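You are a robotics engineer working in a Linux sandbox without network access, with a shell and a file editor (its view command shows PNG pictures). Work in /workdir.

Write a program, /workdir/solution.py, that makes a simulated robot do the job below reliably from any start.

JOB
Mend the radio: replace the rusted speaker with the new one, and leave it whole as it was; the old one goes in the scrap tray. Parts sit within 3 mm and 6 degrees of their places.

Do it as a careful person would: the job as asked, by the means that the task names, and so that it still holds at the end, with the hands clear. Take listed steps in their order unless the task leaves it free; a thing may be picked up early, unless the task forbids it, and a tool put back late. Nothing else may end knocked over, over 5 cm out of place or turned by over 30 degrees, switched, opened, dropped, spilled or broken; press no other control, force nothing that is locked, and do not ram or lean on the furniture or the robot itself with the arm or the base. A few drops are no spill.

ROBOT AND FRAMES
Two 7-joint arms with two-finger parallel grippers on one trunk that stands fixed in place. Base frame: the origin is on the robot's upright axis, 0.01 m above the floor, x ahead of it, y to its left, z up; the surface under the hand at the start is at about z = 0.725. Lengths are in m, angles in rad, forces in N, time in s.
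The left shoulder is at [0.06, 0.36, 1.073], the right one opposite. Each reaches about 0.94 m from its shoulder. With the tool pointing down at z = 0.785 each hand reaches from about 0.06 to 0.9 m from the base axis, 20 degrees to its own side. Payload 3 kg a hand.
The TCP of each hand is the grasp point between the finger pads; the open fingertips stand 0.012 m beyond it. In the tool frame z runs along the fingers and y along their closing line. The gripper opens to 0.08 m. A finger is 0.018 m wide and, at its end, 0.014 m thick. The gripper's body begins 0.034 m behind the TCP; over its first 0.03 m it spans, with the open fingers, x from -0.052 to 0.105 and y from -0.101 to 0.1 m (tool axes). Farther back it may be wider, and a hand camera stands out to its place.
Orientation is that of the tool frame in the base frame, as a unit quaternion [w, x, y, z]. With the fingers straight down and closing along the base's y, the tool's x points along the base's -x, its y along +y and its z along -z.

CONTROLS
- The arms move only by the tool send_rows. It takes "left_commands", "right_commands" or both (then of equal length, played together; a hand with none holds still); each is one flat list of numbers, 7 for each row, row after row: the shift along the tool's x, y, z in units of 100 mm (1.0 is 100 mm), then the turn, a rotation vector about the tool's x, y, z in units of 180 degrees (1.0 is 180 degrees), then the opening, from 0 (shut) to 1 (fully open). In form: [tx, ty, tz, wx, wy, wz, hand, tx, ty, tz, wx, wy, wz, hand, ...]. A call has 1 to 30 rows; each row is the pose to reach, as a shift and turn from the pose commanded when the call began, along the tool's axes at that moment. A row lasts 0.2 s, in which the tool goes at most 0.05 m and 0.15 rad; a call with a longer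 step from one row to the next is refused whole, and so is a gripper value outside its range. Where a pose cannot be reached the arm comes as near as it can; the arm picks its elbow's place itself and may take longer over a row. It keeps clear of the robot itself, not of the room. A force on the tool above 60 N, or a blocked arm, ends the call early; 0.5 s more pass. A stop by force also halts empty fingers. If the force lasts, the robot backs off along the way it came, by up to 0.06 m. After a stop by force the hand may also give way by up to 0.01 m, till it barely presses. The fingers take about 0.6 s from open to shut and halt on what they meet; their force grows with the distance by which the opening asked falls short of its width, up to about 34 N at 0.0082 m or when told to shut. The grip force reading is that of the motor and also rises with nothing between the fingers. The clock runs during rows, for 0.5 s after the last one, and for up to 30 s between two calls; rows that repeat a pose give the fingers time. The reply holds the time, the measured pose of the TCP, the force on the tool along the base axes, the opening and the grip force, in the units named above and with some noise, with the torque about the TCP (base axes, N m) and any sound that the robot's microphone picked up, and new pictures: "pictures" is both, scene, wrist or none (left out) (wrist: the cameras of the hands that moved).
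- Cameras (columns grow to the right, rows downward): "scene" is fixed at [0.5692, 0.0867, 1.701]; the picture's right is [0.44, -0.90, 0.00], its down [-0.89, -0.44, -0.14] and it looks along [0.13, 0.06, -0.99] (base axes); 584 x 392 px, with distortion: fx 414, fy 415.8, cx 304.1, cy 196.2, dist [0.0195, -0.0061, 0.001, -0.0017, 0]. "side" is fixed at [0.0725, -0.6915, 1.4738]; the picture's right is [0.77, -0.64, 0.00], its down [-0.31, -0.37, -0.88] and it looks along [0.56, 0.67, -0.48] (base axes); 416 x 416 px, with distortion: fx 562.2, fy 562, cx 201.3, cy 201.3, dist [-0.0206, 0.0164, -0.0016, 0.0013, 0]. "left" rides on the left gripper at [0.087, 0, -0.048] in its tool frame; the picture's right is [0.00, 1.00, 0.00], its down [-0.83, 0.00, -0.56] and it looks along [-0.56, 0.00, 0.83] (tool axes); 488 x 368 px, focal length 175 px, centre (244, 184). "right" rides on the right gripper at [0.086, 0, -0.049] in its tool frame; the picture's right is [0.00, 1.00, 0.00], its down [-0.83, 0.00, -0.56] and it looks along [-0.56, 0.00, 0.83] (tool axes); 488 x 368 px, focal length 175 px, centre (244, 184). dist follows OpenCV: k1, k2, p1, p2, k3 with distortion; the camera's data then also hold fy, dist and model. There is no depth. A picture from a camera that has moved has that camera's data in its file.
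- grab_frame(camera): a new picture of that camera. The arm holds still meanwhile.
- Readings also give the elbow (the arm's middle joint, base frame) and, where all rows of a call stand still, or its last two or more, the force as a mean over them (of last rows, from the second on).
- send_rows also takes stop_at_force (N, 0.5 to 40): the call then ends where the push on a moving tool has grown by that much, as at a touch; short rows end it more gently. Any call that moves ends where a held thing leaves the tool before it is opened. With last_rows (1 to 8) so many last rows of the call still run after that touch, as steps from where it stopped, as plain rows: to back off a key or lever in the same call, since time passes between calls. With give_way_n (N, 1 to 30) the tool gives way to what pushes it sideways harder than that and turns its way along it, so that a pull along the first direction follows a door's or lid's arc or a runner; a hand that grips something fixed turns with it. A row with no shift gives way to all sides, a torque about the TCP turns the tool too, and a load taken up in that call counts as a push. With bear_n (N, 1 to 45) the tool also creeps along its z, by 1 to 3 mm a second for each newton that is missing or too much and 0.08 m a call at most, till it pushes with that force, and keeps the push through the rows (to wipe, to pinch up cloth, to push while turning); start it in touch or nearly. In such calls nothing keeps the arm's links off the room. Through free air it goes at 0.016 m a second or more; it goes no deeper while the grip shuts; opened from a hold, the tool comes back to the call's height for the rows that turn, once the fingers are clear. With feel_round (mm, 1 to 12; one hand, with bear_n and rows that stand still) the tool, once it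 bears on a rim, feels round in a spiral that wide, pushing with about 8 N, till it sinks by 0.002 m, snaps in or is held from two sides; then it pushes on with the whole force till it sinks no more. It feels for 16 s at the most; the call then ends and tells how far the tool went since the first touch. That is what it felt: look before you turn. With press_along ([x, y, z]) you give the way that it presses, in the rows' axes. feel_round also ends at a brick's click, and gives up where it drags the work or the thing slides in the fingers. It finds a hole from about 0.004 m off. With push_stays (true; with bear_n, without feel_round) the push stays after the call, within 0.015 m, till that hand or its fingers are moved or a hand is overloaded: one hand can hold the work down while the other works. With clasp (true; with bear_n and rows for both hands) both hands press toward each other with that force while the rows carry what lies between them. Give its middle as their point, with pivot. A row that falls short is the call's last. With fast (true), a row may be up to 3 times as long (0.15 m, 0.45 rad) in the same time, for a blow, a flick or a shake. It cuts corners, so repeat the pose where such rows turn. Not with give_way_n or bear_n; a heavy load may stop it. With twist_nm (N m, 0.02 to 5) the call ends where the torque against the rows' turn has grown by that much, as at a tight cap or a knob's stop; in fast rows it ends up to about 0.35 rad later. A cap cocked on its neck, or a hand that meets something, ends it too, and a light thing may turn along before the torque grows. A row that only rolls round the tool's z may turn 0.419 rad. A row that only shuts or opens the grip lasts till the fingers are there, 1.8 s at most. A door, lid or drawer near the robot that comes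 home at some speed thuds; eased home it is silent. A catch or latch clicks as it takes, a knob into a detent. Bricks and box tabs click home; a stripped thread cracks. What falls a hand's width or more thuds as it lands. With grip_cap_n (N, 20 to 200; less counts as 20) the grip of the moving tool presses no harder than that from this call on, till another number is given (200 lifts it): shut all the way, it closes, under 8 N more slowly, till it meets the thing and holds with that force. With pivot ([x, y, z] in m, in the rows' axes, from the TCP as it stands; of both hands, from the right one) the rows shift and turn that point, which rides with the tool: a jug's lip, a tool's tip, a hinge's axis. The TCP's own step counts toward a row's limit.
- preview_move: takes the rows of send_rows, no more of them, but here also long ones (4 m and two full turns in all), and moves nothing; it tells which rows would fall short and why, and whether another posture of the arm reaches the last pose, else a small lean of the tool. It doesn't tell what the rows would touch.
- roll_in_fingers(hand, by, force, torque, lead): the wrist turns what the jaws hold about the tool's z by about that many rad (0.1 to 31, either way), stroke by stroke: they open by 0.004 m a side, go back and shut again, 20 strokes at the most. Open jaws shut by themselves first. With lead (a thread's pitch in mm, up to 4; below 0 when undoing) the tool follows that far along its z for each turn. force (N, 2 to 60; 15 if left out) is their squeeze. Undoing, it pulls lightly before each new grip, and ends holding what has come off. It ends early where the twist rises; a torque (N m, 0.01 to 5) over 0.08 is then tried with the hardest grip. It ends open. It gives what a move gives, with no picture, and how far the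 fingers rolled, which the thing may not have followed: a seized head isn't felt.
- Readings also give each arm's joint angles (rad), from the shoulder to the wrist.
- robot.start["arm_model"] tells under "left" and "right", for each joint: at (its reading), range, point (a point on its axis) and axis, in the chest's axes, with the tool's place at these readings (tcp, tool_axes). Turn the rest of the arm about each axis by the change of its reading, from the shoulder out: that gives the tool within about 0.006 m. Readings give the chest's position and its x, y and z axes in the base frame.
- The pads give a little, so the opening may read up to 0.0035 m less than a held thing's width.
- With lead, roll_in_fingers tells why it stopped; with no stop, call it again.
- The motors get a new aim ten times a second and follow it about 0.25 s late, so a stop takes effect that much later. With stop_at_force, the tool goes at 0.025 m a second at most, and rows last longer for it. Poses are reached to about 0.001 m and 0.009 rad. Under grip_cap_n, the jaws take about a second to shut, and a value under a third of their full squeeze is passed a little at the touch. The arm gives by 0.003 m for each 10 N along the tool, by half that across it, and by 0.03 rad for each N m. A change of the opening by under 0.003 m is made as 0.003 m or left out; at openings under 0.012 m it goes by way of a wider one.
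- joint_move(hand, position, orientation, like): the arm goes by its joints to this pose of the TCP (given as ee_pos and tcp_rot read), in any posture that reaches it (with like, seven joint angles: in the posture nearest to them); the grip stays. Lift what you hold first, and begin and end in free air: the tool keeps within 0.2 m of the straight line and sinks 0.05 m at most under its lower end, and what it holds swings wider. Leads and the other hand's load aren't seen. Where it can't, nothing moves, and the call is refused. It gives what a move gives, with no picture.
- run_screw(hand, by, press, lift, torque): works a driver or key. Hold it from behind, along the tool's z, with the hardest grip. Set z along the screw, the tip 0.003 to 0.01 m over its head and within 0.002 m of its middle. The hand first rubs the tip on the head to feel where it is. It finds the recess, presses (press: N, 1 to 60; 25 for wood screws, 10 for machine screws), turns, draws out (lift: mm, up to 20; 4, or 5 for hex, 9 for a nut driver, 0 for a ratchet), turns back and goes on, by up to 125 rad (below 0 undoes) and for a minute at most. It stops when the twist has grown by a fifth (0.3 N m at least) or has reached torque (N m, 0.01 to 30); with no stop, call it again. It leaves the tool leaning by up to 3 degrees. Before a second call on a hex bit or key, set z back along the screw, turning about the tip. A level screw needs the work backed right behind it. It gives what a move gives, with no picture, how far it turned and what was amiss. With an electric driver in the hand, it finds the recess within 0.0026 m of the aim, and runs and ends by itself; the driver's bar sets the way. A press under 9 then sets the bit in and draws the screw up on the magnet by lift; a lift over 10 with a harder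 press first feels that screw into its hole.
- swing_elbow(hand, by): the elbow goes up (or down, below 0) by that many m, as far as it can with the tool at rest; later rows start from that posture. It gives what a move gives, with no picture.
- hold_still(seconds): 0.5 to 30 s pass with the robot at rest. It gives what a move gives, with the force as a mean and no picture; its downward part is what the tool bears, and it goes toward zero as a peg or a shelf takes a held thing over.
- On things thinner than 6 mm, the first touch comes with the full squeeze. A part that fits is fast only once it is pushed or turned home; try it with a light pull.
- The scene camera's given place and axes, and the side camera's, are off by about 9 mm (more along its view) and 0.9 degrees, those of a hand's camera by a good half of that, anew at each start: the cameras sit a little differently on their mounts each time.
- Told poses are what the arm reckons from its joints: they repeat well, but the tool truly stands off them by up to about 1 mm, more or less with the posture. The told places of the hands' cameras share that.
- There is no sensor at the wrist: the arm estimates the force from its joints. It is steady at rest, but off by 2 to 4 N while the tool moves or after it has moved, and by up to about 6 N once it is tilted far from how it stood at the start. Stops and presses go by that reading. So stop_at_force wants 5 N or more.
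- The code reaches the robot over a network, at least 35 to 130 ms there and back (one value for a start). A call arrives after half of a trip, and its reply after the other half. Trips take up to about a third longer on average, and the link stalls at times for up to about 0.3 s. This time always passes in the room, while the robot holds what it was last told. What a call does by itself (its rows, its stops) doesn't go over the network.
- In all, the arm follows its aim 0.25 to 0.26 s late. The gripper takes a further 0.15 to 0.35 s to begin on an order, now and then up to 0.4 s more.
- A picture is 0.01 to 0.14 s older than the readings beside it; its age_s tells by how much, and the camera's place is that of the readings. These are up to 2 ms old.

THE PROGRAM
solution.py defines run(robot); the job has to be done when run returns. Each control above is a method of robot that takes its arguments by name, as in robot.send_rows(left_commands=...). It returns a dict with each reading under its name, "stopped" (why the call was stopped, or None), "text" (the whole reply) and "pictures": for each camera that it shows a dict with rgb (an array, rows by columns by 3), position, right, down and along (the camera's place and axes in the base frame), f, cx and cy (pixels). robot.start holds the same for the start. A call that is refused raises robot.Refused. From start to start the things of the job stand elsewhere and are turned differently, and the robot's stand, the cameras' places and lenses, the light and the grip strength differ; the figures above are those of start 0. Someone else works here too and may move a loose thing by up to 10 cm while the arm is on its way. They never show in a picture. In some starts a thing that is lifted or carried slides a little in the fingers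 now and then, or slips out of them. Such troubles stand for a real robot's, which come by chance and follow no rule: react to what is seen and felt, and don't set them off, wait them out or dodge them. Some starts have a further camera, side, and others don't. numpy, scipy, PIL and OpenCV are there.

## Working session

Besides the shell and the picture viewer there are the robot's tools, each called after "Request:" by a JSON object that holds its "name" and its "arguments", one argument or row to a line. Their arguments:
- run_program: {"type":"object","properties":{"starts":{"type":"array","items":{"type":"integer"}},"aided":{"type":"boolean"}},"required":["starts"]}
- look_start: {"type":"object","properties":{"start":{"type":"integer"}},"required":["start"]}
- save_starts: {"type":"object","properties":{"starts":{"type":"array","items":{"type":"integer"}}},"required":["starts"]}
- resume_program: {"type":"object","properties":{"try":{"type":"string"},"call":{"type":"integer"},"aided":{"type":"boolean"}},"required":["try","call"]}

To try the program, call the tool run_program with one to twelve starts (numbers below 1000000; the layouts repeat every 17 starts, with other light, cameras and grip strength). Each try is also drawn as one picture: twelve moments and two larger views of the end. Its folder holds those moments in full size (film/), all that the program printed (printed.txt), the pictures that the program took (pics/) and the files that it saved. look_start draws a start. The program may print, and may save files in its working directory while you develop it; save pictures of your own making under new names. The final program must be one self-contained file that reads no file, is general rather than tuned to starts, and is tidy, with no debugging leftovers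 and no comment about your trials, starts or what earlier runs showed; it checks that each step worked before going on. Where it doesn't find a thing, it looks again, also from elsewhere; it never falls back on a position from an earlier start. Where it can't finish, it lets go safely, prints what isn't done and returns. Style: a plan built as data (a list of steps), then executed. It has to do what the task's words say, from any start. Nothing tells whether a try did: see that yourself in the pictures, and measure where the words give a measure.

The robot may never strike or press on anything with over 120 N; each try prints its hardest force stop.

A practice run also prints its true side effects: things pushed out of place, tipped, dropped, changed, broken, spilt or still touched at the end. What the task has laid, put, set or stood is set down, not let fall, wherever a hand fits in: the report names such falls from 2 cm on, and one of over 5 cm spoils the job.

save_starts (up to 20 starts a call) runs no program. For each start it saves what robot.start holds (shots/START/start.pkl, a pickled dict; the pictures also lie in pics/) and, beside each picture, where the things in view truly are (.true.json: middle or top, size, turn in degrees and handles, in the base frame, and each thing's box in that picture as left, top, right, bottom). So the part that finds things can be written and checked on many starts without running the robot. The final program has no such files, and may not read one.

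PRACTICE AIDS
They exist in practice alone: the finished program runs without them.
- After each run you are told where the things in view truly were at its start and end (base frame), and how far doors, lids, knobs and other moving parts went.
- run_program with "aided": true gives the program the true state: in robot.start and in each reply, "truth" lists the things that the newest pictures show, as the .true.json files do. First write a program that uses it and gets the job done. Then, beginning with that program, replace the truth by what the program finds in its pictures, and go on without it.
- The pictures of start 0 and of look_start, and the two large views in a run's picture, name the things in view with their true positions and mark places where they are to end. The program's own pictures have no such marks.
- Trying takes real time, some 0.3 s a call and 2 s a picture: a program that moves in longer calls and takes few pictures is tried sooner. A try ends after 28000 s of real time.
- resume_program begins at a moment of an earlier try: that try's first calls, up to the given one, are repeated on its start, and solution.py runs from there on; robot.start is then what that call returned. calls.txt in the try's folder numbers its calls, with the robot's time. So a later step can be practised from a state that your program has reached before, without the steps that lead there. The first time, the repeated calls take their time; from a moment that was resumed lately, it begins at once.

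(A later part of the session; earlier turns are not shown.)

```bash
cd /workdir; head -c 29000 src/f_job.py
```

```text
# ---------------------------------------------------------------- the job

WRIST = 125  # how far the tool may yaw either way
NUDGES = [(0, 0), (0, 0), (0, 0), (1, 0), (-1, 0), (0, 1), (0, -1), (2, 0), (-2, 0),
          (1, 1), (-1, -1), (1, -1), (-1, 1)]

Hold = namedtuple('Hold', 'arm tool width')  # the tool's pose in the frame of a thing's place


def tool_for(thing, grip, pose=None):
    """The tool's pose for a grip on a thing, as it lies or at another pose."""
    height = grip.floor * thing.scale + 1 + fingertip_depth(grip.lean)
    place = thing.pose if pose is None else pose
    return place @ at(0, grip.y * thing.scale, height) @ pointing_down(grip.yaw, grip.lean)


def hold_for(arm, thing, grip):
    return Hold(arm, tool_for(thing, grip, np.eye(4)), grip.width * thing.scale)


def laid(thing, most=1):
    """The pose in which a held thing meets a floor: as nearly upright as the hand allows, or less."""
    tool = inv(thing.offset)
    hand = hand_points(thing.carrier.width + 20)
    for share in np.linspace(most, 0, 16):
        pose = between(swing(tool[:3, 2] + 1e-6, (0, 0, -1)), np.eye(4), share)
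        pose = at(*-(pose @ thing.middle)[:2, 3] + thing.middle[:2, 3]) @ pose
        lowest = thing.moved_to(pose).points[:, 2].min()
        under = lowest - (carry(pose @ tool, hand)[:, 2] - 4 * (hand[:, 2] < -30)).min()
        if under < 9:
            break
    return raised(pose, max(under, 0) - lowest)


class Job(Bench):
    def __init__(self, robot):
        super().__init__(robot)
        self.first_views = []
        self.misses = Counter()

    # -- choosing places and grips

    def grips_of(self, thing):
        return [RADIO_GRIP] if thing is self.radio else PARTS[thing.name].grips

    def clash(self, tool, opening, obstacles):
        """How much of a hand would be among the obstacles."""
        points = carry(tool, hand_points(opening))
        heights = obstacles[self.cells(points)]
        return np.maximum(self.table + heights + 4 * (heights > 0) - points[:, 2], 0).sum()

    def free_places(self, thing, holds, near, spare, margin, ignore=(), turn=0):
        """Poses on bare table, nearest first, at which these holds on a thing have the reach and the room."""
        obstacles = self.obstacles(thing, *ignore)
        room = np.minimum(self.room(obstacles == 0), self.room(self.table_top()) - 25)
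        yaw = yaw_of(self.things['holder'].pose) + turn
        wrist = wrap(yaw + yaw_of(holds[0].tool))
        yaw += np.clip(wrist, -WRIST, WRIST) - wrist
        footprint = thing.moved_to(at(yaw=yaw)).points[:, :2]
        spots = self.AREA[::2, ::2][room[::2, ::2] > margin]
        spots = spots[room[self.cells(spots[:, None] + footprint)].min(1) > margin]
        obstacles = widen(obstacles, 1)
        for x, y in spots[np.argsort(norm(spots - near, axis=1))]:
            pose = at(x, y, self.table, yaw)
            if all(arm.spare_reach(pose @ tool) > spare and not self.clash(pose @ tool, width + 20, obstacles)
                   for arm, tool, width in holds):
                yield pose

    def best_place(self, thing, holds, near, ignore=(), turns=(0,)):
        """A free place, well within reach and with room round it if there is one."""
        return next((place for turn in turns for spare, margin in ((70, 24), (45, 22), (25, 20), (12, 10))
                     for place in self.free_places(thing, holds, near, spare, margin, ignore, turn)), None)

    def choose_grip(self, thing):
        """An arm and a grip for a thing: the left hand's plain grip, if that has the reach and the room."""
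        if thing.carrier:
            return self.left, self.grips_of(thing)[0]
        turns = sorted(range(-90, 91, 15), key=abs) if thing.shape.round else (0, 180, -180)
        leans = (0,) if thing is self.radio else (0, 10, -10, 17, -20, 22, 27)
        obstacles, options = self.obstacles(thing), []
        for lean, arm, turn, grip in itertools.product(leans, (self.left, self.right), turns, self.grips_of(thing)):
            grip = grip._replace(yaw=grip.yaw + turn, lean=lean)
            tool = tool_for(thing, grip)
            spare = arm.spare_reach(tool)
            if spare > 3 and abs(yaw_of(thing.pose) + grip.yaw) < WRIST:
                cost = 2 * self.clash(tool, self.opening_for(thing, grip), obstacles) + max(0, 18 - spare)
                options.append((cost, arm, grip))
        if not options:
            raise Trouble(f'no hand can get at the {thing.name}')
        return min(options, key=lambda option: option[0])[1:]

    def opening_for(self, thing, grip):
        width = grip.width * thing.scale
        if thing.shape.round and thing.carrier is self.radio:
            return width / 2 + LEDGE_DISTANCE * thing.scale - 14
        return width + 15

    # -- handling

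    def locate(self, thing, view):
        """Updates a resting thing, and the radio if it lies in that; tells whether it was near its place."""
        outer, before = thing.carrier or thing, thing.pose
        if not self.track(outer, view):
            self.lose(outer, f'the {outer.name} is not where it was')
        if apart(before, thing.pose)[0] > 15:
            return False
        if thing.carrier and thing.name not in self.snapped and not self.track(thing, view, 3):
            self.lose(thing, f'the {thing.name} is not in its seat')
        return True

    def still_there(self, thing, view):
        others = self.others(thing) + view.hands
        return quality(refine(view, thing, others, thing.pose, (0.7, 0.7, 0.3, 0, 0, 0.5))) > 0.8

    def inspect(self, thing):
        middle = (thing.pose @ at(z=thing.shape.high[2] / 2))[:3, 3]
        if thing.carrier:
            middle = (self.radio.pose @ at(0, 5, 35))[:3, 3]
        return self.locate(thing, self.look_at(self.left, middle, 140, yaw_of(self.radio.pose), 82))

    def poise(self, arm, thing, grip):
        """Brings the open fingertips to just above a thing."""
        side = (0, 0.7, -0.7)[self.misses['grasp', thing.name] % 3]
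        depth = (thing.shape.high[2] - grip.floor) * thing.scale + 3
        goal = raised(tool_for(thing, grip), depth) @ at(y=side)
        arm.move(raised(goal, arm.aim[2, 3] - goal[2, 3]))
        if arm.move(goal, step=5, touch=9):
            self.lose(thing, f'the hand met something above the {thing.name}')
        arm.settle(goal, 0.5 if thing.shape.round and thing.carrier else 0.9)
        return depth

    def grasp(self, arm, thing, grip, depth):
        """Lowers the poised fingers round a thing and shuts them; gives its pose in the tool's frame."""
        goal = tool_for(thing, grip)
        thing.touch()
        if arm.rise(-depth, step=3, touch=7):
            if arm.pose[2, 3] > goal[2, 3] + 2.5:
                self.misses['grasp', thing.name] += 1
                self.lose(thing, f'a finger met something beside the {thing.name}')
            arm.rise(0.7)
        if not arm.shut_on(grip.width * thing.scale, 2.5):
            self.lose(thing, f'the fingers missed the {thing.name}')
        thing.askew, thing.fallen = arm is self.right or grip != self.grips_of(thing)[0], False
        x, _, z, _, pitch, _ = steps_of(inv(arm.pose) @ goal)
        return motion([x, 0, z, 0, pitch, 0]) @ inv(tool_for(thing, grip, np.eye(4)))

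    def lift(self, arm):
        """Draws a held thing straight up, clear of what it lay in."""
        load = carry(inv(arm.pose), self.held_by(arm).points)
        height = self.clearing(arm.pose, load, self.relief(self.standing()))
        arm.rise(max(height - arm.pose[2, 3], 8), step=5, rest=1)

    def pick_up(self, thing):
        for _ in range(4):
            if thing.shape.round:
                thing.put(at(*thing.pose[:3, 3], yaw_of(self.radio.pose)), thing.carrier)
            arm, grip = self.choose_grip(thing)
            self.stand_by(self.other(arm))
            self.travel(arm, raised(tool_for(thing, grip), 70), self.opening_for(thing, grip))
            if not self.locate(thing, self.look(arm)):
                continue
            depth = self.poise(arm, thing, grip)
            if self.still_there(thing.carrier or thing, self.look(arm)):
                thing.carrier, thing.offset = arm, self.grasp(arm, thing, grip, depth)
                return self.lift(arm)
        raise Trouble(f'the {thing.name} keeps moving')

    def fetch(self, thing):
        """Gets a thing squarely into the left hand's plain grip, laying it down in between if need be."""
        for _ in range(4):
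            if not isinstance(thing.carrier, Arm):
                self.pick_up(thing)
            if not thing.askew:
                return
            self.park(thing)
        raise Trouble(f'the {thing.name} cannot be gripped squarely')

    def let_go(self, arm, pose, carrier=None):
        thing = self.held_by(arm)
        thing.put(pose, carrier)
        thing.touch()
        arm.open_to(self.opening_for(thing, self.grips_of(thing)[0]) if carrier else arm.width + 16)
        arm.advance(-45, step=8)

    def set_down(self, thing, place, lie):
        """Puts a held thing down on the table or the tray's floor; gives a picture of it."""
        arm, offset, width = thing.carrier, thing.offset, thing.carrier.width
        goal = place @ lie @ inv(offset)
        self.travel(arm, raised(goal, HEADROOM + 4))
        arm.rise(-HEADROOM - 11, step=4, touch=7)
        early = arm.pose[2, 3] > goal[2, 3] + 7
        self.let_go(arm, at(*(arm.pose - goal)[:2, 3]) @ place)
        view = self.look(arm)
        if not self.still_there(thing, view) and arm.shut_on(width, 2):
            thing.carrier, thing.offset, thing.askew = arm, offset, True
            raise Trouble(f'the {thing.name} clings to a finger')
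        if early:
            self.bare[self.cells(thing.points)] = False
            self.lose(thing, f'the {thing.name} came to rest too high')
        return view

    def park(self, thing):
        """Lays a held thing upright on the table where the left hand can take it again."""
        near = self.places.get(thing.name, thing.pose)[:2, 3]
        if tilt_of(thing.offset) < 180 - FROM_BELOW:
            self.hand_over(thing)
        arm, lie = thing.carrier, laid(thing)
        holds = [Hold(arm, lie @ inv(thing.offset), arm.width), hold_for(self.left, thing, self.grips_of(thing)[0])]
        place = self.best_place(thing, holds, near, turns=(0, 45, -45, 90, -90, 135, -135, 180))
        if place is None:
            raise Trouble(f'there is no room for the {thing.name}')
        view = self.set_down(thing, place, lie)
        if tilt_of(lie) > 5:
            self.inspect(thing)
        else:
            self.locate(thing, view)

    def lower_into(self, thing, place, entry, pitch=0):
        """Lowers a held thing between its guides, one end first with a pitch; tells whether it got down."""
        arm = thing.carrier
        nudge = np.multiply(NUDGES[self.misses['fit', thing.name] % len(NUDGES)], 0.9)
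        goal = place @ inv(thing.offset) @ at(*nudge)
        start = raised(goal, entry + 3) @ motion([0, 0, 0, 0, pitch, 0])
        arm.move(raised(start, 8))
        if not arm.move(start, step=4, touch=7):
            arm.settle(start, 0.5)
            arm.move(raised(goal, -1), step=2.5, touch=7)
        self.radio.touch()
        gap = (thing.points - thing.moved_to(place).points)[:, 2].max()
        if gap < (2 if thing is self.radio else 2.7) or thing.name in self.snapped:
            return True
        self.misses['fit', thing.name] += 1
        arm.rise(entry + 10, step=5)
        return False

    def bear_down(self, arm, force):
        """Brings the push of touching fingers to a force, unless a snap fit gives before."""
        snapped = self.snapped
        for _ in range(12):
            if abs(norm(arm.force) - force) < 3 or self.snapped != snapped:
                break
            arm.strain(force)

    def touch_down(self, arm, goal):
        """Sets the fingertips on a surface at about the goal."""
        if not arm.move(raised(goal, 8), step=5, touch=9):
            arm.settle(raised(goal, 8), 1)
        if not arm.rise(-18, step=3, touch=7) or abs(arm.pose[2, 3] - goal[2, 3]) > 4:
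            raise Trouble('the radio is not as high as it should be there')

    def pull_off(self, thing):
        """Undoes a snap fit: one hand holds the radio down, the other pulls the part."""
        radio, snap = self.radio, PARTS[thing.name].snap
        puller, holder = (self.left, self.right)[::1 if snap.puller == 'left' else -1]
        self.inspect(radio)
        self.radio_to_work_place()
        self.travel(self.left, raised(self.two_hand_tools(thing, radio.pose)[self.left], 40))
        tools = self.two_hand_tools(thing, radio.pose)
        self.travel(holder, raised(tools[holder], 40), snap.down.width * radio.scale)
        self.travel(puller, raised(tools[puller], 40), self.opening_for(thing, snap.pull))
        self.touch_down(holder, tools[holder])
        offset = self.grasp(puller, thing, snap.pull, self.poise(puller, thing, snap.pull))
        idle, gripped = puller.force[2], puller.pose
        for more in np.arange(7, 16, 0.5):
            pull, risen = idle - puller.force[2], puller.pose[2, 3] > gripped[2, 3] + 7
            if risen or pull > 48 or thing.name not in self.snapped:
                break
            with suppress(Overload):
                self.bear_down(holder, min(1.5 * pull + 16, 53))
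                puller.strain(idle - pull - more)
        if thing.name in self.snapped and risen and pull < 4:
            self.count_snaps(-1)
        if thing.name in self.snapped or not puller.load:
            puller.move(gripped, step=2)
            raise Trouble(f'the {thing.name} does not come off')
        thing.carrier, thing.offset = puller, offset
        puller.move(raised(gripped, puller.pose[2, 3] - gripped[2, 3]), step=4)
        holder.move(tools[holder], tools[holder] @ at(z=-35), step=6)
        self.stand_by(holder)
        self.lift(puller)

    def two_hand_tools(self, thing, pose):
        """Where each hand goes to pull a part off the radio at that pose."""
        snap = PARTS[thing.name].snap
        puller, holder = (self.left, self.right)[::1 if snap.puller == 'left' else -1]
        gap = (PARTS[thing.name].home[0] + snap.pull.y - snap.down.y) * (1 - thing.scale)
        return {puller: tool_for(thing, snap.pull, pose @ self.home(thing.name)),
                holder: tool_for(self.radio, snap.down, pose @ at(y=-gap))}

    def press_home(self, thing):
        """Presses a part that rests on its catch until it snaps in."""
        arm, part = self.left, PARTS[thing.name]
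        y = 0 if thing.name != 'clip' else part.grips[0].y
        top = 1e3 - cast(np.array([0, y, 1e3]), np.array([[0, 0, -1]]), [Thing(part.shape, np.eye(4))])[0][0]
        goal = tool_for(thing, Grip(y, top, 0, -90, 0))
        self.travel(arm, raised(goal, 40), 0)
        self.touch_down(arm, goal)
        if thing.name not in self.snapped:
            self.bear_down(arm, 54)
        arm.rise(50, step=6)
        thing.touch()

    # -- things that have fallen or been moved

    def surroundings(self, thing):
        things = [*self.standing(thing), Thing(FITTINGS, self.radio.pose, self.radio.scale)]
        return [other for other in things if apart(other.pose, thing.pose)[0] < other.radius + thing.radius + 120]

    def choose_pinch(self, thing):
        """An arm and a pinch for a thing that lies anyhow, or None; after a miss, likely another one."""
        if thing is self.radio and tilt_of(thing.pose) < 35:
            tool = tool_for(thing, RADIO_GRIP) @ at(z=-14)
            return self.left, Pinch(0, tool, RADIO_GRIP.width * thing.scale, 80, 14)
        unknown = self.obstacles(*self.things.values())
        jitter = 3 * self.misses['pinch', thing.name]
        options = [(pinch.cost + 6 * (arm is self.right) + jitter * self.random.normal(), arm, pinch)
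                   for pinch in pinches(thing, self.surroundings(thing), self.table)
                   for arm in (self.left, self.right) if abs(yaw_of(pinch.tool)) < WRIST
                   and min(arm.spare_reach(pinch.tool @ at(z=back)) for back in (0, -55)) > 8]
        return next(((arm, pinch) for _, arm, pinch in sorted(options, key=lambda option: option[0])
                     if not self.clash(pinch.tool, pinch.opening, unknown)), None)

    def close_on(self, arm, thing, pinch):
        """Slides the open fingers round a thing and takes it."""
        near = pinch.tool @ at(z=-3)
        if arm.move(near, step=5, touch=8):
            arm.advance(-50, step=8)
            raise Trouble(f'the hand met something on its way to the {thing.name}')
        arm.settle(near, 0.7)
        if arm.advance(pinch.depth + 3, step=3, touch=7):
            arm.advance(-0.7)
        if not arm.shut_on(pinch.width, 6):
            arm.advance(-50, step=8)
            raise Trouble(f'the fingers missed the {thing.name}')
        offset = inv(arm.pose) @ thing.pose
        thing.carrier, thing.offset = arm, at(y=(inv(pinch.tool) @ arm.pose)[1, 3]) @ offset
        thing.lost, thing.askew = False, True

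    def drag_free(self, thing):
        """With the fingertips on its top, draws a thing away from what stands round it."""
        arm, middle = self.left, (thing.pose @ thing.middle)[:3, 3]
        free = self.table + self.obstacles(thing) < thing.points[:, 2].max() - 3
        shifts = lattice((20, 4), (20, 4), None, None, None, None)
        comfort = np.sqrt(np.minimum(self.room(free), 35))[self.cells(carry(shifts, thing.points))]
        shift = shifts[comfort.sum(1).argmax()]
        steps = np.array(list(itertools.product(*[range(-24, 25, 4)] * 2, range(-120, 121, 15), (0, 20, -20))))
        tools = np.array([at(*middle + (x, y, 0)) @ pointing_down(yaw, lean) for x, y, yaw, lean in steps])
        own = free_travel(tools, hand_points(0), [thing])
        room = np.minimum(*(free_travel(ends, hand_points(0), self.surroundings(thing), 1.2) - own
                            for ends in (tools, shift @ tools)))
        ahead = shift[:, 3] * (1, 1, 0, 0) * (self.misses['drag', thing.name] % 2)
        cost = norm(steps * (1, 1, 0.02, 0.4) - ahead, axis=1) - 5 * np.minimum(room, 2)
        best = np.argmin(cost + 999 * (arm.spare_reach(tools) < 8))
        self.misses['drag', thing.name] += 1
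        self.travel(arm, tools[best] @ at(z=own[best] - 50), 0)
        arm.advance(60, step=5, touch=6)
        pressing = raised(arm.aim, -1.3)
        arm.move(pressing, shift @ pressing, step=3, touch=18)
        arm.rise(60, step=8)
        self.radio.touch()

    def make_room(self, thing):
        """Takes away a part that lies against a thing, or lifts it out on one; failing that, drags it free."""
        near = widen(self.relief([thing]), 4) > 0
        for other in self.others(thing):
            bears_it = other.carrier and other.radius > 2 * thing.radius
            loose = not (other.carrier or other.lost or self.scrapped(other))
            if other.name in PARTS and (bears_it or loose) and near[self.cells(other.points)].any():
                lie = inv(other.pose) @ thing.pose
                self.pick_up(other)
                self.park(other)
                return thing.put(other.pose @ lie if bears_it else thing.pose)
        self.drag_free(thing)

    def hand_over(self, thing):
        """Rights a thing that is held upside down by passing it to the other hand."""
        giver = thing.carrier
        taker, held = self.other(giver), inv(thing.offset)
        meeting = at(*self.radio.pose[:2, 3], self.table + 190)
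        facing = {arm: meeting @ motion([0, 0, 0, -90 * arm.sign, 0, 0]) for arm in (giver, taker)}

        def cost(option):
            pinch, pose = option
            return pinch.cost + 0.2 * max(apart(facing[arm] @ pointing_down(), pose @ tool)[1]
                                          for arm, tool in ((giver, held), (taker, pinch.tool)))

        ways = pinches(thing.moved_to(np.eye(4)), giver.hand(held), -100)[:30]
        if not ways:
            raise Trouble(f'the {thing.name} cannot be handed over')
        poses = facing[taker] @ lattice(None, None, None, None, None, (180, 15))
        pinch, pose = min(itertools.product(ways, poses), key=cost)
        pinch = pinch._replace(tool=pose @ pinch.tool)
        self.clear_hands()
        giver.move(pose @ held @ at(z=-100), pose @ held, step=30)
        giver.settle(pose @ held, 0.7)
        taker.move(pinch.tool @ at(z=-140), pinch.tool @ at(z=-35), opening=pinch.opening)
        try:
            self.close_on(taker, thing, pinch)
            giver.open_to(giver.width + 16)
        finally:
            giver.advance(-140, step=15)
        self.clear_hands()

    def scrapped(self, thing):
        points = carry(inv(self.tray.pose), thing.points)
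        return (thing.name == 'old speaker' and not thing.carrier and points[:, 2].mean() < TRAY_RIM
                and np.all(np.abs(points[:, :2]) < self.tray.shape.high[:2]))

    def rests_well(self, thing):
        """Tells whether a thing that was found lies upright on the table or in its seat, and notes that."""
        seat = self.seat(thing.name)
        x, y, z, *_ = steps_of(inv(seat) @ thing.pose)
        turn = 0 if thing.shape.round else wrap(yaw_of(thing.pose) - yaw_of(seat))
        lowest, highest = np.sort(carry(thing.frame, thing.shape.corner * (1, 1, 0))[:, 2])[[0, -1]]
        if highest - lowest < 2.5 and np.all(np.abs([x, y, z, turn]) < (2.2, 2.2, 3, 3)):
            thing.put(level(thing.pose, seat[2, 3]), None if thing is self.radio else self.radio)
        elif thing.pose[2, 2] > 0 and highest < self.table + 4:
            thing.put(level(thing.pose, self.table))
        else:
            return False
        return True

    def retrieve(self, thing, overviews=()):
        """Finds a lost thing and, unless it rests well, takes it as it lies and lays it on the table."""
        for _ in range(5):
            self.find(thing, overviews)
            way, overviews = None if self.rests_well(thing) else self.choose_pinch(thing), ()
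            if self.rests_well(thing) or self.scrapped(thing) and not (way and thing.fallen):
                thing.lost = False
                return
            if not way:
                self.make_room(thing)
                continue
            arm, pinch = way
            self.misses['pinch', thing.name] += 1
            thing.fallen = False
            self.stand_by(self.other(arm))
            self.travel(arm, pinch.tool @ at(z=-55), pinch.opening)
            self.close_on(arm, thing, pinch)
            self.lift(arm)
            if thing.name == 'old speaker':
                return
            thing.lost = True
            self.park(thing)
        raise Trouble(f'no hand can get at the {thing.name}')

    def gather(self):
        """Gets back whatever is lost, with empty hands."""
        for thing in self.things.values():
            if thing.lost:
                self.empty_hands()
                if thing is self.tray:
                    self.find_tray(self.lookouts(thing.pose[:2, 3]))
                else:
                    self.retrieve(thing)

    def take_stock(self):
        """Looks whether the radio and the parts on the table still lie where they were left."""
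        self.empty_hands()
        self.clear_hands()
        for name in ('radio', *PARTS):
            thing = self.things.get(name)
            if thing and not (thing.carrier or thing.lost or self.scrapped(thing)):
                with suppress(Trouble):
                    self.inspect(thing)

    def empty_hands(self):
        for arm in (self.left, self.right):
            if self.held_by(arm):
                self.park(self.held_by(arm))

    # -- the steps of the plan

    def survey(self):
        """Finds the radio, the tray, the new speaker and the free parts of the table."""
        self.stand_by(self.right)
        self.look(self.left)
        self.look(self.right)
        self.things = {}
        views = list(self.lookouts())
        self.measure_table()
        self.things['radio'] = self.radio = radio = self.find_radio(views)
        self.first_views = self.measure_radio([(-70, 62), (0, 60), (0, 88)])
        self.things['holder'] = Thing(HOLDER, radio.pose, radio.scale, 'holder')
        self.find_tray(views)
        for name, part in PARTS.items():
            self.things[name] = Thing(part.shape, self.home(name), radio.scale, name)
            self.things[name].carrier = radio
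        self.things['new speaker'].put(at(z=self.table))
        self.retrieve(self.things['new speaker'], views)

    def choose_places(self):
        """Keeps a place for the radio where both hands reach it, and one for the battery."""
        radio, battery, speaker = (self.things[name] for name in ('radio', 'battery', 'new speaker'))
        on_radio = [hold_for(self.right, radio, PARTS[name].snap.down) for name in ('clip', 'chassis')]
        on_radio.append(hold_for(self.left, radio, RADIO_GRIP))
        on_battery = [hold_for(self.right, battery, PARTS['battery'].snap.pull),
                      hold_for(self.left, battery, PARTS['battery'].grips[0])]
        spots = self.free_places(radio, on_radio, radio.pose[:2, 3], 45, 28, [speaker])
        for place, ignore in itertools.product(itertools.islice(spots, 0, 40, 4), ([], [speaker])):
            self.places = {'radio': place}
            beside = self.best_place(battery, on_battery, place[:2, 3], ignore)
            if beside is not None:
                self.places['battery'] = beside
                return
        raise Trouble('there is no room to work on the table')

    def make_handy(self, name):
        """Moves a loose part that is in the way, or that the left hand can't take plainly."""
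        thing = self.things[name]
        if not thing.carrier:
            crowded = widen(self.obstacles(thing), 3)[self.cells(thing.points)].any()
            kept, self.places = self.places, {}
            arm, grip = self.choose_grip(thing)
            try:
                if crowded or arm is self.right or grip.lean:
                    self.pick_up(thing)
            finally:
                self.places = kept
        if thing.carrier:
            self.park(thing)

    def radio_to_work_place(self):
        radio = self.radio
        if not radio.carrier and max(apart(radio.pose, self.places['radio'])) > 20:
            self.pick_up(radio)
        if radio.carrier:
            self.locate(radio, self.set_down(radio, self.places['radio'], laid(radio)))

    def measure_again(self):
        """Views of the radio from all sides give a better size for it and its parts."""
        radio, holder = self.radio, self.things['holder']
        self.measure_radio([(-90, 60), (0, 88), (0, 50), (70, 62)])
        for name in PARTS:
            thing = self.things[name]
            thing.scale, thing.sightings = radio.scale, []
            if thing.carrier:
                thing.offset = self.home(name)
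        at_first = radio.moved_to(holder.pose)
        for view in self.first_views:
            self.track(at_first, view, 3)
        holder.scale = radio.scale
        holder.put(at_first.pose)

    def take_out(self, name):
        thing = self.things[name]
        if name in self.snapped:
            self.pull_off(thing)
        elif thing.carrier is self.radio:
            self.pick_up(thing)
        self.make_handy(name)
        self.places.pop(name, None)

    def scrap(self, name):
        thing, arm = self.things[name], self.left
        if not self.scrapped(thing):
            if thing.carrier is not arm:
                self.fetch(thing)
            lie = laid(thing, most=0)
            floor = at(*self.tray.pose[:2, 3], self.table + TRAY_FLOOR, -yaw_of(lie @ inv(thing.offset)))
            self.travel(arm, raised(floor, TRAY_RIM + 10) @ lie @ inv(thing.offset))
            self.check_tray(self.look(arm))
            view = self.set_down(thing, floor, lie)
            self.check_tray(view)
            self.locate(thing, view)
        if not self.scrapped(thing):
            self.lose(thing, f'the {name} is not in the tray')

    def insert(self, thing):
        part, radio, arm = PARTS[thing.name], self.radio, self.left
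        for tries in range(1, 7):
            self.fetch(thing)
            height = max((62 - part.home[1]) * radio.scale, 20) + 6
            self.travel(arm, raised(self.seat(thing.name), height) @ inv(thing.offset))
            view = self.look(arm)
            self.track_held(arm, view)
            if self.locate(radio, view) and not thing.askew:
                if part.hugs and tries > 1:
                    self.things[part.base].sightings = []
                    self.track(self.things[part.base], view, 2)
                if self.lower_into(thing, self.seat(thing.name), part.entry * radio.scale):
                    return self.let_go(arm, self.seat(thing.name), radio)
                thing.askew = tries 
```

```bash
cd /workdir; tail -c +29001 src/f_job.py; cat dev/log.py; cat mkdev.sh mkres.sh lg.sh mv.sh
```

```text
% 2 == 0
        if part.base:
            self.things[part.base].lost = True
        raise Trouble(f'the {thing.name} does not go in')

    def put_in(self, name):
        thing, part = self.things[name], PARTS[name]
        if part.base:
            self.put_in(part.base)
        if thing.carrier is not self.radio or thing.fallen:
            self.insert(thing)
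            if not (self.inspect(thing) or self.inspect(thing)):
                raise Trouble('the radio keeps moving')
        if part.snap and name not in self.snapped:
            self.press_home(thing)
            if name not in self.snapped:
                self.pick_up(thing)
                raise Trouble(f'the {name} does not snap in')
        if part.snap:
            thing.offset = self.home(name)

    def radio_to_holder(self):
        radio, arm, place = self.radio, self.left, self.things['holder'].pose
        for tries in range(1, 7):
            if not radio.carrier and max(apart(radio.pose, place)) < 3:
                return
            self.fetch(radio)
            self.travel(arm, raised(place, 14 + HEADROOM) @ inv(radio.offset))
            self.track_held(arm, self.look(arm))
            if radio.askew:
                continue
            if self.lower_into(radio, place, 14 * radio.scale + 1, pitch=-4):
                self.let_go(arm, place)
                self.inspect(radio)
            radio.askew = tries % 2 == 0
        raise Trouble('the radio does not go into its holder')

    def clear_hands(self):
        for arm in (self.right, self.left):
            self.stand_by(arm)

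    def release(self, arm):
        """Lowers whatever is between the shut fingers until it rests, and leaves it there."""
        if arm.opening == 0 and arm.width > 1:
            arm.open_to(0)
        if arm.opening == 0 and arm.width > 1:
            arm.rise(self.table - arm.aim[2, 3], step=5, touch=7)
            arm.open_to(arm.width + 8)

    def let_go_of_all(self):
        for arm in (self.left, self.right):
            self.release(arm)

    def recover(self):
        """After trouble: notes what has left the fingers, and gets the hands without a load clear."""
        free = [arm for arm in (self.left, self.right) if not (arm.load and self.held_by(arm))]
        for name, thing in self.things.items():
            if name in self.snapped:
                free += [thing.carrier] * (isinstance(thing.carrier, Arm) and thing.carrier not in free)
                thing.put(self.radio.pose @ self.home(name), self.radio)
                thing.lost = thing.fallen = False
            elif thing.carrier in free:
                thing.put(thing.pose)
                thing.lost = thing.fallen = True
                self.radio.touch()
        for arm in free:
            self.release(arm)
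        for arm in free:
            if arm.aim[2, 3] < self.table + 120:
                arm.rise(min(self.table + 120 - arm.aim[2, 3], 80), step=10)


STACK = ['clip', 'battery', 'chassis', 'can', 'board', 'ring']
PLAN = [
    (Job.survey,),
    (Job.choose_places,),
    (Job.make_handy, 'new speaker'),
    (Job.radio_to_work_place,),
    (Job.measure_again,),
    *[(Job.take_out, name) for name in STACK],
    (Job.scrap, 'old speaker'),
    (Job.put_in, 'new speaker'),
    *[(Job.put_in, name) for name in reversed(STACK)],
    (Job.radio_to_holder,),
    (Job.clear_hands,),
]


def describe(step):
    return ' '.join([step[0].__name__.replace('_', ' '), *step[1:]])


def attempt(job, step, tries=10):
    """Does a step, mending what goes wrong on the way; tells whether that worked."""
    for count in range(tries):
        try:
            if count:
                job.recover()
                if count % 3 == 0:
                    job.take_stock()
                job.gather()
            step[0](job, *step[1:])
            return True
        except (Trouble, job.robot.Refused) as trouble:
            print(f'{describe(step)}: {trouble}')
    return False


def give_up(job):
    for action in (job.recover, job.empty_hands, job.recover, job.let_go_of_all, job.clear_hands):
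        with suppress(Trouble, job.robot.Refused):
            action()


def run(robot):
    job = Job(robot)
    for index, step in enumerate(PLAN):
        if not attempt(job, step):
            give_up(job)
            print('Not done: ' + ', '.join(map(describe, PLAN[index:])))
            return
    print('The radio is mended.')

# ================= development instrumentation =================
import pickle as _pk, time as _tm, traceback as _tb, builtins as _bi, sys as _sys
Arm.push=property(lambda a:a.force[2])
np.set_printoptions(precision=2,suppress=True,linewidth=200)
_S=dict(job=None,n=0,calls=0,truth={},t=0,depth=0,short=[])
_LOG=open('log.txt','w')
def _p(*a): _bi.print('%4d %s'%(_S['calls'],' '*_S['depth']),*a,file=_LOG,flush=True)
def print(*a): _p('!!',*a); _bi.print('[%d]'%_S['calls'],*[str(x)[:150] for x in a])
def _f(p): s=steps_of(p); return '(%.1f %.1f %.1f y%.1f t%.1f)'%(*s[:3],yaw_of(p),min(tilt_of(p),180-tilt_of(p)))
_TN={'radio':'radio housing','clip':'belt clip','battery':'flat battery pack','chassis':'radio chassis','can':'shield can','board':'circuit board','ring':'retainer','old speaker':'d speaker','new speaker':'new speaker','tray':'scrap tray'}
def _true(thing,pose=None):
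    t=[v for k,v in _S['truth'].items() if k.endswith(_TN.get(thing.name,'?'))]
    if not t: return ''
    t=t[0]; pose=thing.pose if pose is None else pose; sh=HOUSING if thing.name=='radio' else thing.shape
    c=carry(pose,((sh.low+sh.high)/2*thing.scale)[None])[0]
    return 'TRUE d%s yaw%+.1f tilt %s'%((c-np.array(t['centre'])*1000).round(1),0 if sh.round else wrap(yaw_of(pose)-t.get('yaw',0)-90,180),t.get('tilt'))
class _Robot:
    def __init__(s,r): s.r=r; s.start=r.start; s.Refused=r.Refused
    def __getattr__(s,k):
        def f(**kw):
            rep=getattr(s.r,k)(**kw); _S['calls']+=1
            if k=='grab_frame':
                _S['pic']=rep['pictures'][kw['camera']]; tr=rep.get('truth') or []
                _S['truth']={t['name']:t for t in (tr.get('things') if isinstance(tr,dict) else tr) if 'centre' in t}
            else:
                _S['t']=rep.get('time',_S['t'])
                ex=[l for l in rep['text'].split('\n') if not l.startswith(('time','left_','right_','chest','left joints','right joints','stops so far')) and 'as much as was asked;' not in l]
                if ex: _p('   text:',ex)
            return rep
        return f
def _wrap(cls,name,after=None,before=None):
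    f=getattr(cls,name)
    def g(self,*a,**k):
        ctx=before(self,*a,**k) if before else None
        _S['depth']+=1
        try: r=f(self,*a,**k)
        finally: _S['depth']-=1
        if after: after(self,r,ctx,*a,**k)
        return r
    g.__name__=name; setattr(cls,name,g)
def _state(job):
    key=lambda c:None if c is None else getattr(c,'side',None) or c.name
    return dict(table=job.table,bare=np.packbits(job.bare),snapped=list(job.snapped),places=dict(job.places),
      things={n:dict(solids=[tuple(s) for s in t.shape.solids],offset=t.offset,pose=t.pose,scale=t.scale,carrier=key(t.carrier),lost=t.lost,extra=dict(askew=t.askew,fallen=t.fallen)) for n,t in job.things.items()},
      arms={a.side:dict(pose=a.pose,aim=a.aim,width=a.width,opening=a.opening,load=a.load,lens=a.lens and dict(vars(a.lens))) for a in (job.left,job.right)})
def _look(job,view,ctx,arm):
    _S['n']+=1; view.n=_S['n']; pic={k:v for k,v in _S['pic'].items()}
    pic['rgb']=cv2.imencode('.png',pic['rgb'])[1]
    _pk.dump(dict(pic=pic,side=arm.side,truth=_S['truth'],state=_state(job),call=_S['calls']),open('v%03d.pkl'%view.n,'wb'))
_wrap(Bench,'look',_look)
_refine=refine
def refine(*a,**k):
    r=_refine(*a,**k); _S.setdefault('m',[]).append(r); return r
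def _q(): m=_S.pop('m',[]); return ' '.join('e%.2f c%.2f'%(r.edges,r.colours) for r in m[-2:])
def _b(job,thing,*a,**k): _S['m']=[]; return thing.pose
def _single(p0):
    m=_S.get('m'); return steps_of(inv(p0)@m[0].pose)[[0,1,2,5]] if m else ''
_wrap(Bench,'track',lambda job,r,p0,thing,view,*a,**k:_p('track v%d'%view.n,thing.name,r,_f(thing.pose),'single',_single(p0),'joint',steps_of(inv(p0)@thing.pose)[[0,1,5]],_q(),_true(thing)),_b)
def _bh(job,arm,view): _S['m']=[]; _S['v']=view.n; return job.held_by(arm).offset
_wrap(Bench,'track_held',lambda job,r,o,arm,view:_p('held v%d'%view.n,job.held_by(arm).name,'wide',steps_of(inv(view.tool)@_S['m'][1].pose@inv(o))[[0,2,4]],'SLID' if job.held_by(arm).askew else '','used',steps_of(job.held_by(arm).offset@inv(o)),_q(),_true(job.held_by(arm))),_bh)
_wrap(Bench,'find',lambda job,r,c,thing,*a:_p('found',thing.name,_f(thing.pose),_true(thing)),_b)
_wrap(Search,'polish',lambda s,r,c,*a:_S['lies'].append(r))
def _lie(s,r,c,near):
    L=sorted(_S['lies'],key=lambda l:-l.credit)
    if not L: return _p('lie v%d'%_S['n'],s.thing.name,'no places')
    b=L[0]; alt=next((o for o in L if o.pose[:3,2]@b.pose[:3,2]<0.9 or norm(o.pose[:3,3]-b.pose[:3,3])>6),Lie(0,0,0,np.eye(4)))
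    _p('lie v%d'%_S['n'],s.thing.name,r is not None,'c%.2f e%.2f g%.2f tilt %.0f'%(*b[:3],tilt_of(b.pose)),'at',(inv(s.bench.radio.pose)@b.pose@s.thing.middle)[:3,3].round(),'alt c%.2f t%.0f'%(alt[0],tilt_of(alt.pose)),_true(s.thing,b.pose))
_wrap(Search,'best_lie',_lie,lambda *a:_S.update(lies=[]))
_wrap(Job,'rests_well',lambda job,r,c,thing:_p('rests',thing.name,r,bool(thing.carrier)))
_wrap(Job,'close_on',lambda job,r,c,arm,thing,p:_p('pinched w%.1f'%arm.width,steps_of(inv(p.tool)@arm.pose)[:3]),lambda job,arm,thing,p:_p('PINCH',arm.side,thing.name,'cost %.0f'%p.cost,_f(p.tool),'w%.1f o%.1f d%.1f'%p[2:]))
_wrap(Arm,'unwind',lambda arm,r,c:c!=list(arm.joints) and print('UNWIND',arm.side,c[:3],arm.joints[:3]),lambda arm:list(arm.joints))
_wrap(Job,'drag_free',before=lambda job,thing:print('DRAG',thing.name))
_wrap(Job,'hand_over',before=lambda job,thing:print('HANDOVER',thing.name))
_wrap(Job,'set_down',before=lambda job,thing,place,lie:tilt_of(lie)>1 and _p('LAID tilt %.0f'%tilt_of(lie),_f(place@lie@inv(thing.offset))))
_wrap(Bench,'check_tray',before=lambda job,view:_p('tray score %.2f'%view.colour_score(inv(view.camera)@job.tray.frame,patches(job.tray,view.eye,job.others(job.tray)+view.hands))))
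_wrap(Bench,'find_radio',lambda job,r,c,views:_p('find_radio v%d'%_S['n'],_f(r.pose),r.scale,'best %.2f'%max(m.edges+m.colours for m in _S['m']),_true(r)))
_wrap(Job,'choose_places',lambda job,r,c:_p('PLACES',*[k+_f(p) for k,p in job.places.items()]))
_wrap(Bench,'find_tray',lambda job,r,c,views:_p('find_tray',_f(job.tray.pose),job.tray.shape.high,_true(job.tray)))
_wrap(Bench,'measure_lens',lambda job,r,c,arm,pic:_p('lens',arm.side,steps_of(arm.lens.error),arm.lens.white))
_wrap(Bench,'measure_radio',lambda job,r,c,*a:_p('radio',_f(job.radio.pose),'s %.4f'%job.radio.scale,'lens',steps_of(job.left.lens.error),_true(job.radio)))
_wrap(Arm,'settle',lambda arm,r,c,goal,*a,**k:_p('settle',arm.side,_S['calls']-c,steps_of(inv(arm.pose)@goal),'aim',steps_of(inv(arm.pose)@arm.aim),'spare %.0f'%arm.spare_reach(goal)),lambda *a,**k:_S['calls'])
_wrap(Job,'grasp',lambda job,r,c,arm,thing,grip,*a,**k:_p('grasp',thing.name,arm.side,tuple(grip),'dw %.1f'%(arm.width-grip.width*thing.scale),'off',steps_of(inv(arm.pose)@tool_for(thing,grip))[:3]))
_wrap(Job,'let_go',before=lambda job,arm,pose,*a,**k:_p('let_go',job.held_by(arm).name,_f(pose),'held at',steps_of(inv(pose)@job.held_by(arm).pose),'push %.1f'%arm.push))
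_wrap(Job,'lower_into',lambda job,r,c,thing,place,*a,**k:(_p if r else print)('lower_into',thing.name,r,'touch at',steps_of(inv(place)@_S['touch']@thing.offset)))
_MV=open('moves.txt','w')
def _sent(arm,r,c,poses,touch):
    _S.update(touch=arm.pose) if touch else _S.update(least=min(_S.get('least',0),arm.push))
    _bi.print(_S['calls'],arm.side,next(n for n in (_sys._getframe(k).f_code.co_name for k in range(5,9)) if n not in ('move','<genexpr>')),len(poses),touch,r,'aim',_f(arm.aim),'pose',_f(arm.pose),'F %.0f %.0f %.1f w %.1f'%(*arm.force,arm.width),'j %.1f %.1f %.1f'%tuple(arm.joints[:3]),file=_MV,flush=True)
_wrap(Arm,'send',_sent)
_wrap(Job,'still_there',lambda job,r,c,thing,view:(_p if r else print)('still v%d'%view.n,thing.name,r,_q(),_true(thing)),_b)
_wrap(Job,'touch_down',lambda job,r,c,arm,goal,*a,**k:_p('touch_down',arm.side,'dz %.1f'%(arm.pose[2,3]-goal[2,3]+1)))
_wrap(Job,'bear_down',lambda job,r,c,arm,f:f==54 and _p('bear_down',arm.side,'%.1f'%arm.push,job.snapped))
_wrap(Bench,'measure_table',lambda job,r,c:_p('TABLE %.1f'%job.table,_f(job.left.pose),[t['foot_top_z'][0] for k,t in _S['truth'].items() if k=='new speaker']))
_wrap(Job,'pull_off',lambda job,r,c,thing:_p('POP',thing.name,'%.1f'%_S['least']),lambda *a:_S.update(least=0))
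PLAN=[(getattr(Job,s[0].__name__),*s[1:]) for s in PLAN]
_attempt=attempt
def attempt(job,step,*a,**k):
    _S['job']=job; _p('== STEP',describe(step),'t=%.0f'%_S['t'],'real %.0f'%(_tm.time()-_S['t0']),'cpu %.0f'%_tm.process_time())
    _pk.dump(_state(job),open('s%03d.pkl'%_S['calls'],'wb'))
    return _attempt(job,step,*a,**k)
_run=run
def run(robot):
    _S['t0']=_tm.time()
    try: _run(_Robot(robot))
    except Exception: _p(_tb.format_exc()); _bi.print(_tb.format_exc()[-700:])
    _bi.print('calls',_S['calls'],'pics',_S['n'],'sim %.0f real %.0f'%(_S['t'],_tm.time()-_S['t0']))
#!/bin/bash
cd /workdir; cat src/[a-z]_*.py dev/log.py "$@" > solution.py; python3 -m py_compile solution.py
#!/bin/bash
# mkres.sh RUNDIR CALL 'first step' NSTEPS [extra.py]
cd /workdir
python3 - "$@" <<'PY' > tmp/res.py
import sys,base64,zlib
d,c,first,n=sys.argv[1:5]
b=base64.b64encode(zlib.compress(open('runs/%s/s%03d.pkl'%(d,int(c)),'rb').read())).decode()
print(open('dev/restore.py').read())
print('''
def _run(robot):
    import base64,zlib
    job=_restore(Job(robot),_pk.loads(zlib.decompress(base64.b64decode(%r))))
    k=[describe(s) for s in PLAN].index(%r)
    for step in PLAN[k:k+%s]:
        if not attempt(job,step): return print('FAILED',describe(step))
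    print('done')
'''%(b,first,n))
PY
./mkdev.sh tmp/res.py "${@:5}"
#!/bin/bash
# lg.sh run start pattern
grep -E "$3" /workdir/runs/$(printf %03d $1)_start$2/log.txt | sed 's/single \[[^]]*\] //; s/used \[[^]]*\] //; s/aim \[[^]]*\] //; s/  */ /g; s/ t0.0)/)/g; s/ tilt 0$//' | cut -c1-${4:-180}
#!/bin/bash
awk -v a=$3 -v b=$4 '$1>=a && $1<=b' /workdir/runs/$(printf %03d $1)_start$2/moves.txt | sed 's/None False/-/'
```

```bash
cd /workdir; ./lg.sh 48 208 '.' 200 | awk '$1>=238 && $1<=300'; ./mv.sh 48 208 240 262
```

```text
 240 track v47 radio True (683.9 96.4 742.8 y-6.3) joint [-1.02 -0.36 -0.18] e0.91 c0.86 e0.91 c0.87 TRUE d[-0.6 0.2 0.6] yaw-0.3
 240 track v47 new speaker True (681.0 65.0 745.8 y-6.3) joint [ 0.59 0.08 -0. ] e0.99 c0.49 e0.99 c0.46 TRUE d[ 0. -1. 0.2] yaw+0.0
 240 == STEP put in ring t=417 real 550 cpu 36
 242 track v48 ring True (682.5 687.5 742.8 y-6.3) joint [-0.03 -0.03 0. ] e0.97 c0.76 e0.97 c0.76 TRUE d[ 0.5 -0.5 0.7] yaw+0.0
 244 settle left 0 [-0.31 0.34 0.14 -0.22 0.24 -0.04] spare 96
 245 still v49 ring True e0.96 c0.62 TRUE d[ 0.5 -0.5 0.7] yaw+0.0
 247 grasp ring left (0, 1.8, 30, 0, 0) dw -0.7 off [-0.64 0.08 -0.02]
 251 held v50 ring wide [-3.58 2.13 -2.58] e0.90 c0.69 e0.93 c0.69 TRUE d[ 0.3 -0.5 0.7] yaw+0.0
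 251 track v50 radio True (684.9 96.6 742.8 y-6.0) joint [1.03 0.22 0.26] e0.87 c0.80 e0.88 c0.79 TRUE d[0.2 0.3 0.6] yaw-0.0
 255 settle left 2 [ 0.17 0.29 -0.01 0.22 -0.35 0.05] spare 113
 257 !! lower_into ring False touch at [ 0.13 -0.43 8.59 0.23 0.23 0.05]
 259 held v51 ring wide [ 0.08 -0.17 -0.9 ] e0.88 c0.70 e0.94 c0.70 TRUE d[ 0.3 -0.3 0.5] yaw+0.0 tilt 1
 259 track v51 radio True (685.1 96.6 742.8 y-6.1) joint [ 0.22 0.12 -0.04] e0.51 c0.80 e0.92 c0.78 TRUE d[0.5 0.4 0.6] yaw-0.1
 259 track v51 new speaker True (682.3 65.0 745.8 y-6.1) joint [-0.04 -0.23 0. ] e0.96 c0.60 e0.96 c0.58 TRUE d[ 0.3 -0. 0.2] yaw+0.0
 263 settle left 2 [-0.13 -0.4 -0.83 -0.1 0.05 0.1 ] spare 113
 264 lower_into ring True touch at [ 0.18 -0.23 0.38 -0.21 -0.17 0.1 ]
 264 let_go ring (682.3 65.0 749.9 y-6.1) held at [ 0.18 -0.23 0.38 -0.21 -0.17 0.1 ] push 3.7
 268 track v52 radio True (683.8 94.0 742.8 y-6.1) joint [-1.04 -2.75 -0.02] e0.89 c0.81 e0.89 c0.82 TRUE d[ 0.2 -0.2 0.6] yaw-0.1
 268 track v52 ring True (681.1 63.3 749.9 y-6.1) joint [-0.03 0.92 0. ] e0.52 c0.48 e0.79 c0.45 TRUE d[-29.9 -11.7 -74.3] yaw+0.0 tilt 20
 268 == STEP put in board t=465 real 595 cpu 38
 270 track v53 board True (772.8 559.5 742.8 y-6.1) joint [0.05 0.04 0.03] e0.94 c0.91 e0.94 c0.91 TRUE d[ 0.8 -0.5 0.2] yaw-0.1
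 274 settle left 2 [ 0.77 -0.27 0.18 -0.23 0.01 -0.07] spare 60
 275 still v54 board True e0.78 c0.72 TRUE d[ 0.8 -0.5 0.2] yaw-0.1
 277 grasp board left (0, 3, 28.2, 0, 0) dw 0.5 off [0.6 0.05 0.57]
 281 held v55 board wide [ 0.06 -0.08 3.26] e0.28 c0.78 e0.38 c0.84 TRUE d[ 2.7 -0.9 -0.1] yaw+5.7
 281 track v55 radio True (684.7 93.9 742.8 y-5.8) joint [0.85 0. 0.29] e0.88 c0.60 e0.88 c0.63 TRUE d[ 0.7 -0.3 0.6] yaw+0.2
 284 !! lower_into board False touch at [ 0.06 -0.36 31.84 -0. 0.24 0.16]
 286 held v56 board wide [ 2.67 -2.01 0.93] e0.29 c0.76 e0.37 c0.72 TRUE d[ 2. -0.7 0.3] yaw+4.1 tilt 4
 286 track v56 radio True (684.3 95.4 742.8 y-6.3) joint [-0.52 1.39 -0.5 ] e0.26 c0.42 e0.87 c0.67 TRUE d[0.8 0.1 0.6] yaw-0.3
 288 settle left 0 [-0.05 0.27 0.49 -0.3 0.12 -0.05] spare 125
 290 !! lower_into board False touch at [ 0.3 -0.15 21.04 -0.09 0.12 0.06]
 293 let_go board (773.3 560.5 742.8 y-6.0) held at [ 0.1 0.02 -0.17 0.05 -0.34 -0.38] push -0.5
 296 still v57 board True e0.87 c0.88 TRUE d[2.3 0.5 0.2] yaw+2.0
 296 track v57 board True (771.2 559.2 742.8 y-8.6) joint [-2.01 -1.5 -2.63] e0.86 c0.87 e0.89 c0.88 TRUE d[ 0.2 -0.8 0.2] yaw-0.6
 298 track v58 board True (771.2 559.2 742.8 y-8.7) joint [ 0.04 -0.04 -0.09] e0.94 c0.91 e0.93 c0.92 TRUE d[ 0.2 -0.8 0.2] yaw-0.7
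 300 settle left 0 [ 0.44 0.1 0.28 -0.01 -0.11 0.07] spare 61
241 left travel 17 - aim (682.3 687.5 827.8 y-6.3 t0.1) pose (681.6 687.5 828.2 y-6.4 t0.4) F 0 0 -1.2 w 44.9 j -0.7 0.8 0.3
243 left poise 1 - aim (682.3 687.4 827.9 y-6.3 t0.1) pose (681.7 687.1 828.1 y-6.4 t0.4) F 0 -0 -1.3 w 44.9 j -0.7 0.8 0.3
244 left poise 12 9 False aim (682.4 687.4 768.6 y-6.3 t0.1) pose (682.2 687.2 768.7 y-6.3 t0.3) F 0 0 0.4 w 44.9 j -0.7 0.9 0.3
246 left rise 4 7 False aim (682.3 687.4 757.6 y-6.3 t0.2) pose (681.9 687.4 757.3 y-6.3 t0.3) F 1 -1 1.8 w 44.9 j -0.7 0.9 0.3
247 left open_to 2 - aim (682.2 687.4 757.6 y-6.3 t0.2) pose (681.9 687.5 757.6 y-6.3 t0.3) F 1 -1 1.7 w 29.6 j -0.7 0.9 0.3
248 left rise 4 - aim (682.2 687.5 769.6 y-6.3 t0.2) pose (682.2 687.6 769.6 y-6.3 t0.3) F 1 -1 -2.5 w 29.6 j -0.7 0.9 0.3
249 left travel 30 - aim (763.8 197.2 810.4 y-6.3 t0.1) pose (764.9 197.2 810.3 y-6.3 t0.3) F 2 -2 -0.6 w 29.6 j -0.0 0.9 0.3
250 left travel 11 - aim (681.0 64.9 826.1 y-6.2 t0.3) pose (682.5 64.5 825.6 y-6.2 t0.4) F 1 -1 -1.0 w 29.6 j 0.1 0.8 0.4
252 left lower_into 1 - aim (681.8 65.0 784.6 y-6.0 t0.3) pose (682.6 64.9 784.2 y-5.8 t0.4) F 2 0 -1.2 w 29.6 j 0.2 0.9 0.3
253 left lower_into 2 7 False aim (681.7 65.1 776.7 y-5.9 t0.3) pose (682.3 65.1 776.8 y-5.7 t0.4) F 0 0 -1.6 w 29.6 j 0.2 0.9 0.3
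254 left settle 1 - aim (681.7 65.2 776.7 y-5.9 t0.3) pose (682.3 65.3 776.8 y-5.7 t0.4) F 0 0 -1.4 w 29.6 j 0.2 0.9 0.3
255 left settle 1 - aim (681.5 65.0 776.7 y-6.0 t0.1) pose (681.6 64.8 776.7 y-6.0 t0.3) F -0 0 -0.3 w 29.6 j 0.2 0.9 0.3
256 left lower_into 6 7 True aim (681.5 65.0 773.2 y-6.0 t0.2) pose (681.6 64.6 773.2 y-6.0 t0.2) F 1 -0 0.3 w 29.6 j 0.2 0.9 0.3
257 left rise 4 - aim (681.6 64.8 792.3 y-6.0 t0.1) pose (681.8 64.4 792.4 y-6.0 t0.2) F 1 -0 -1.6 w 29.6 j 0.2 0.8 0.3
258 left travel 6 - aim (681.5 65.0 826.3 y-6.0 t0.2) pose (681.6 64.7 826.3 y-6.0 t0.2) F 2 -0 -2.3 w 29.6 j 0.1 0.8 0.3
260 left lower_into 1 - aim (681.6 64.9 784.6 y-6.0 t0.1) pose (681.5 64.6 784.4 y-6.0 t0.2) F 2 -1 -0.1 w 29.6 j 0.2 0.9 0.3
261 left lower_into 2 7 False aim (681.7 65.1 776.9 y-6.0 t0.2) pose (681.8 65.4 777.5 y-6.0 t0.4) F 2 -2 -0.1 w 29.6 j 0.2 0.9 0.3
262 left settle 1 - aim (681.6 65.1 776.7 y-6.0 t0.2) pose (681.5 65.5 777.0 y-6.0 t0.4) F 2 -2 -0.9 w 29.6 j 0.2 0.9 0.3
```

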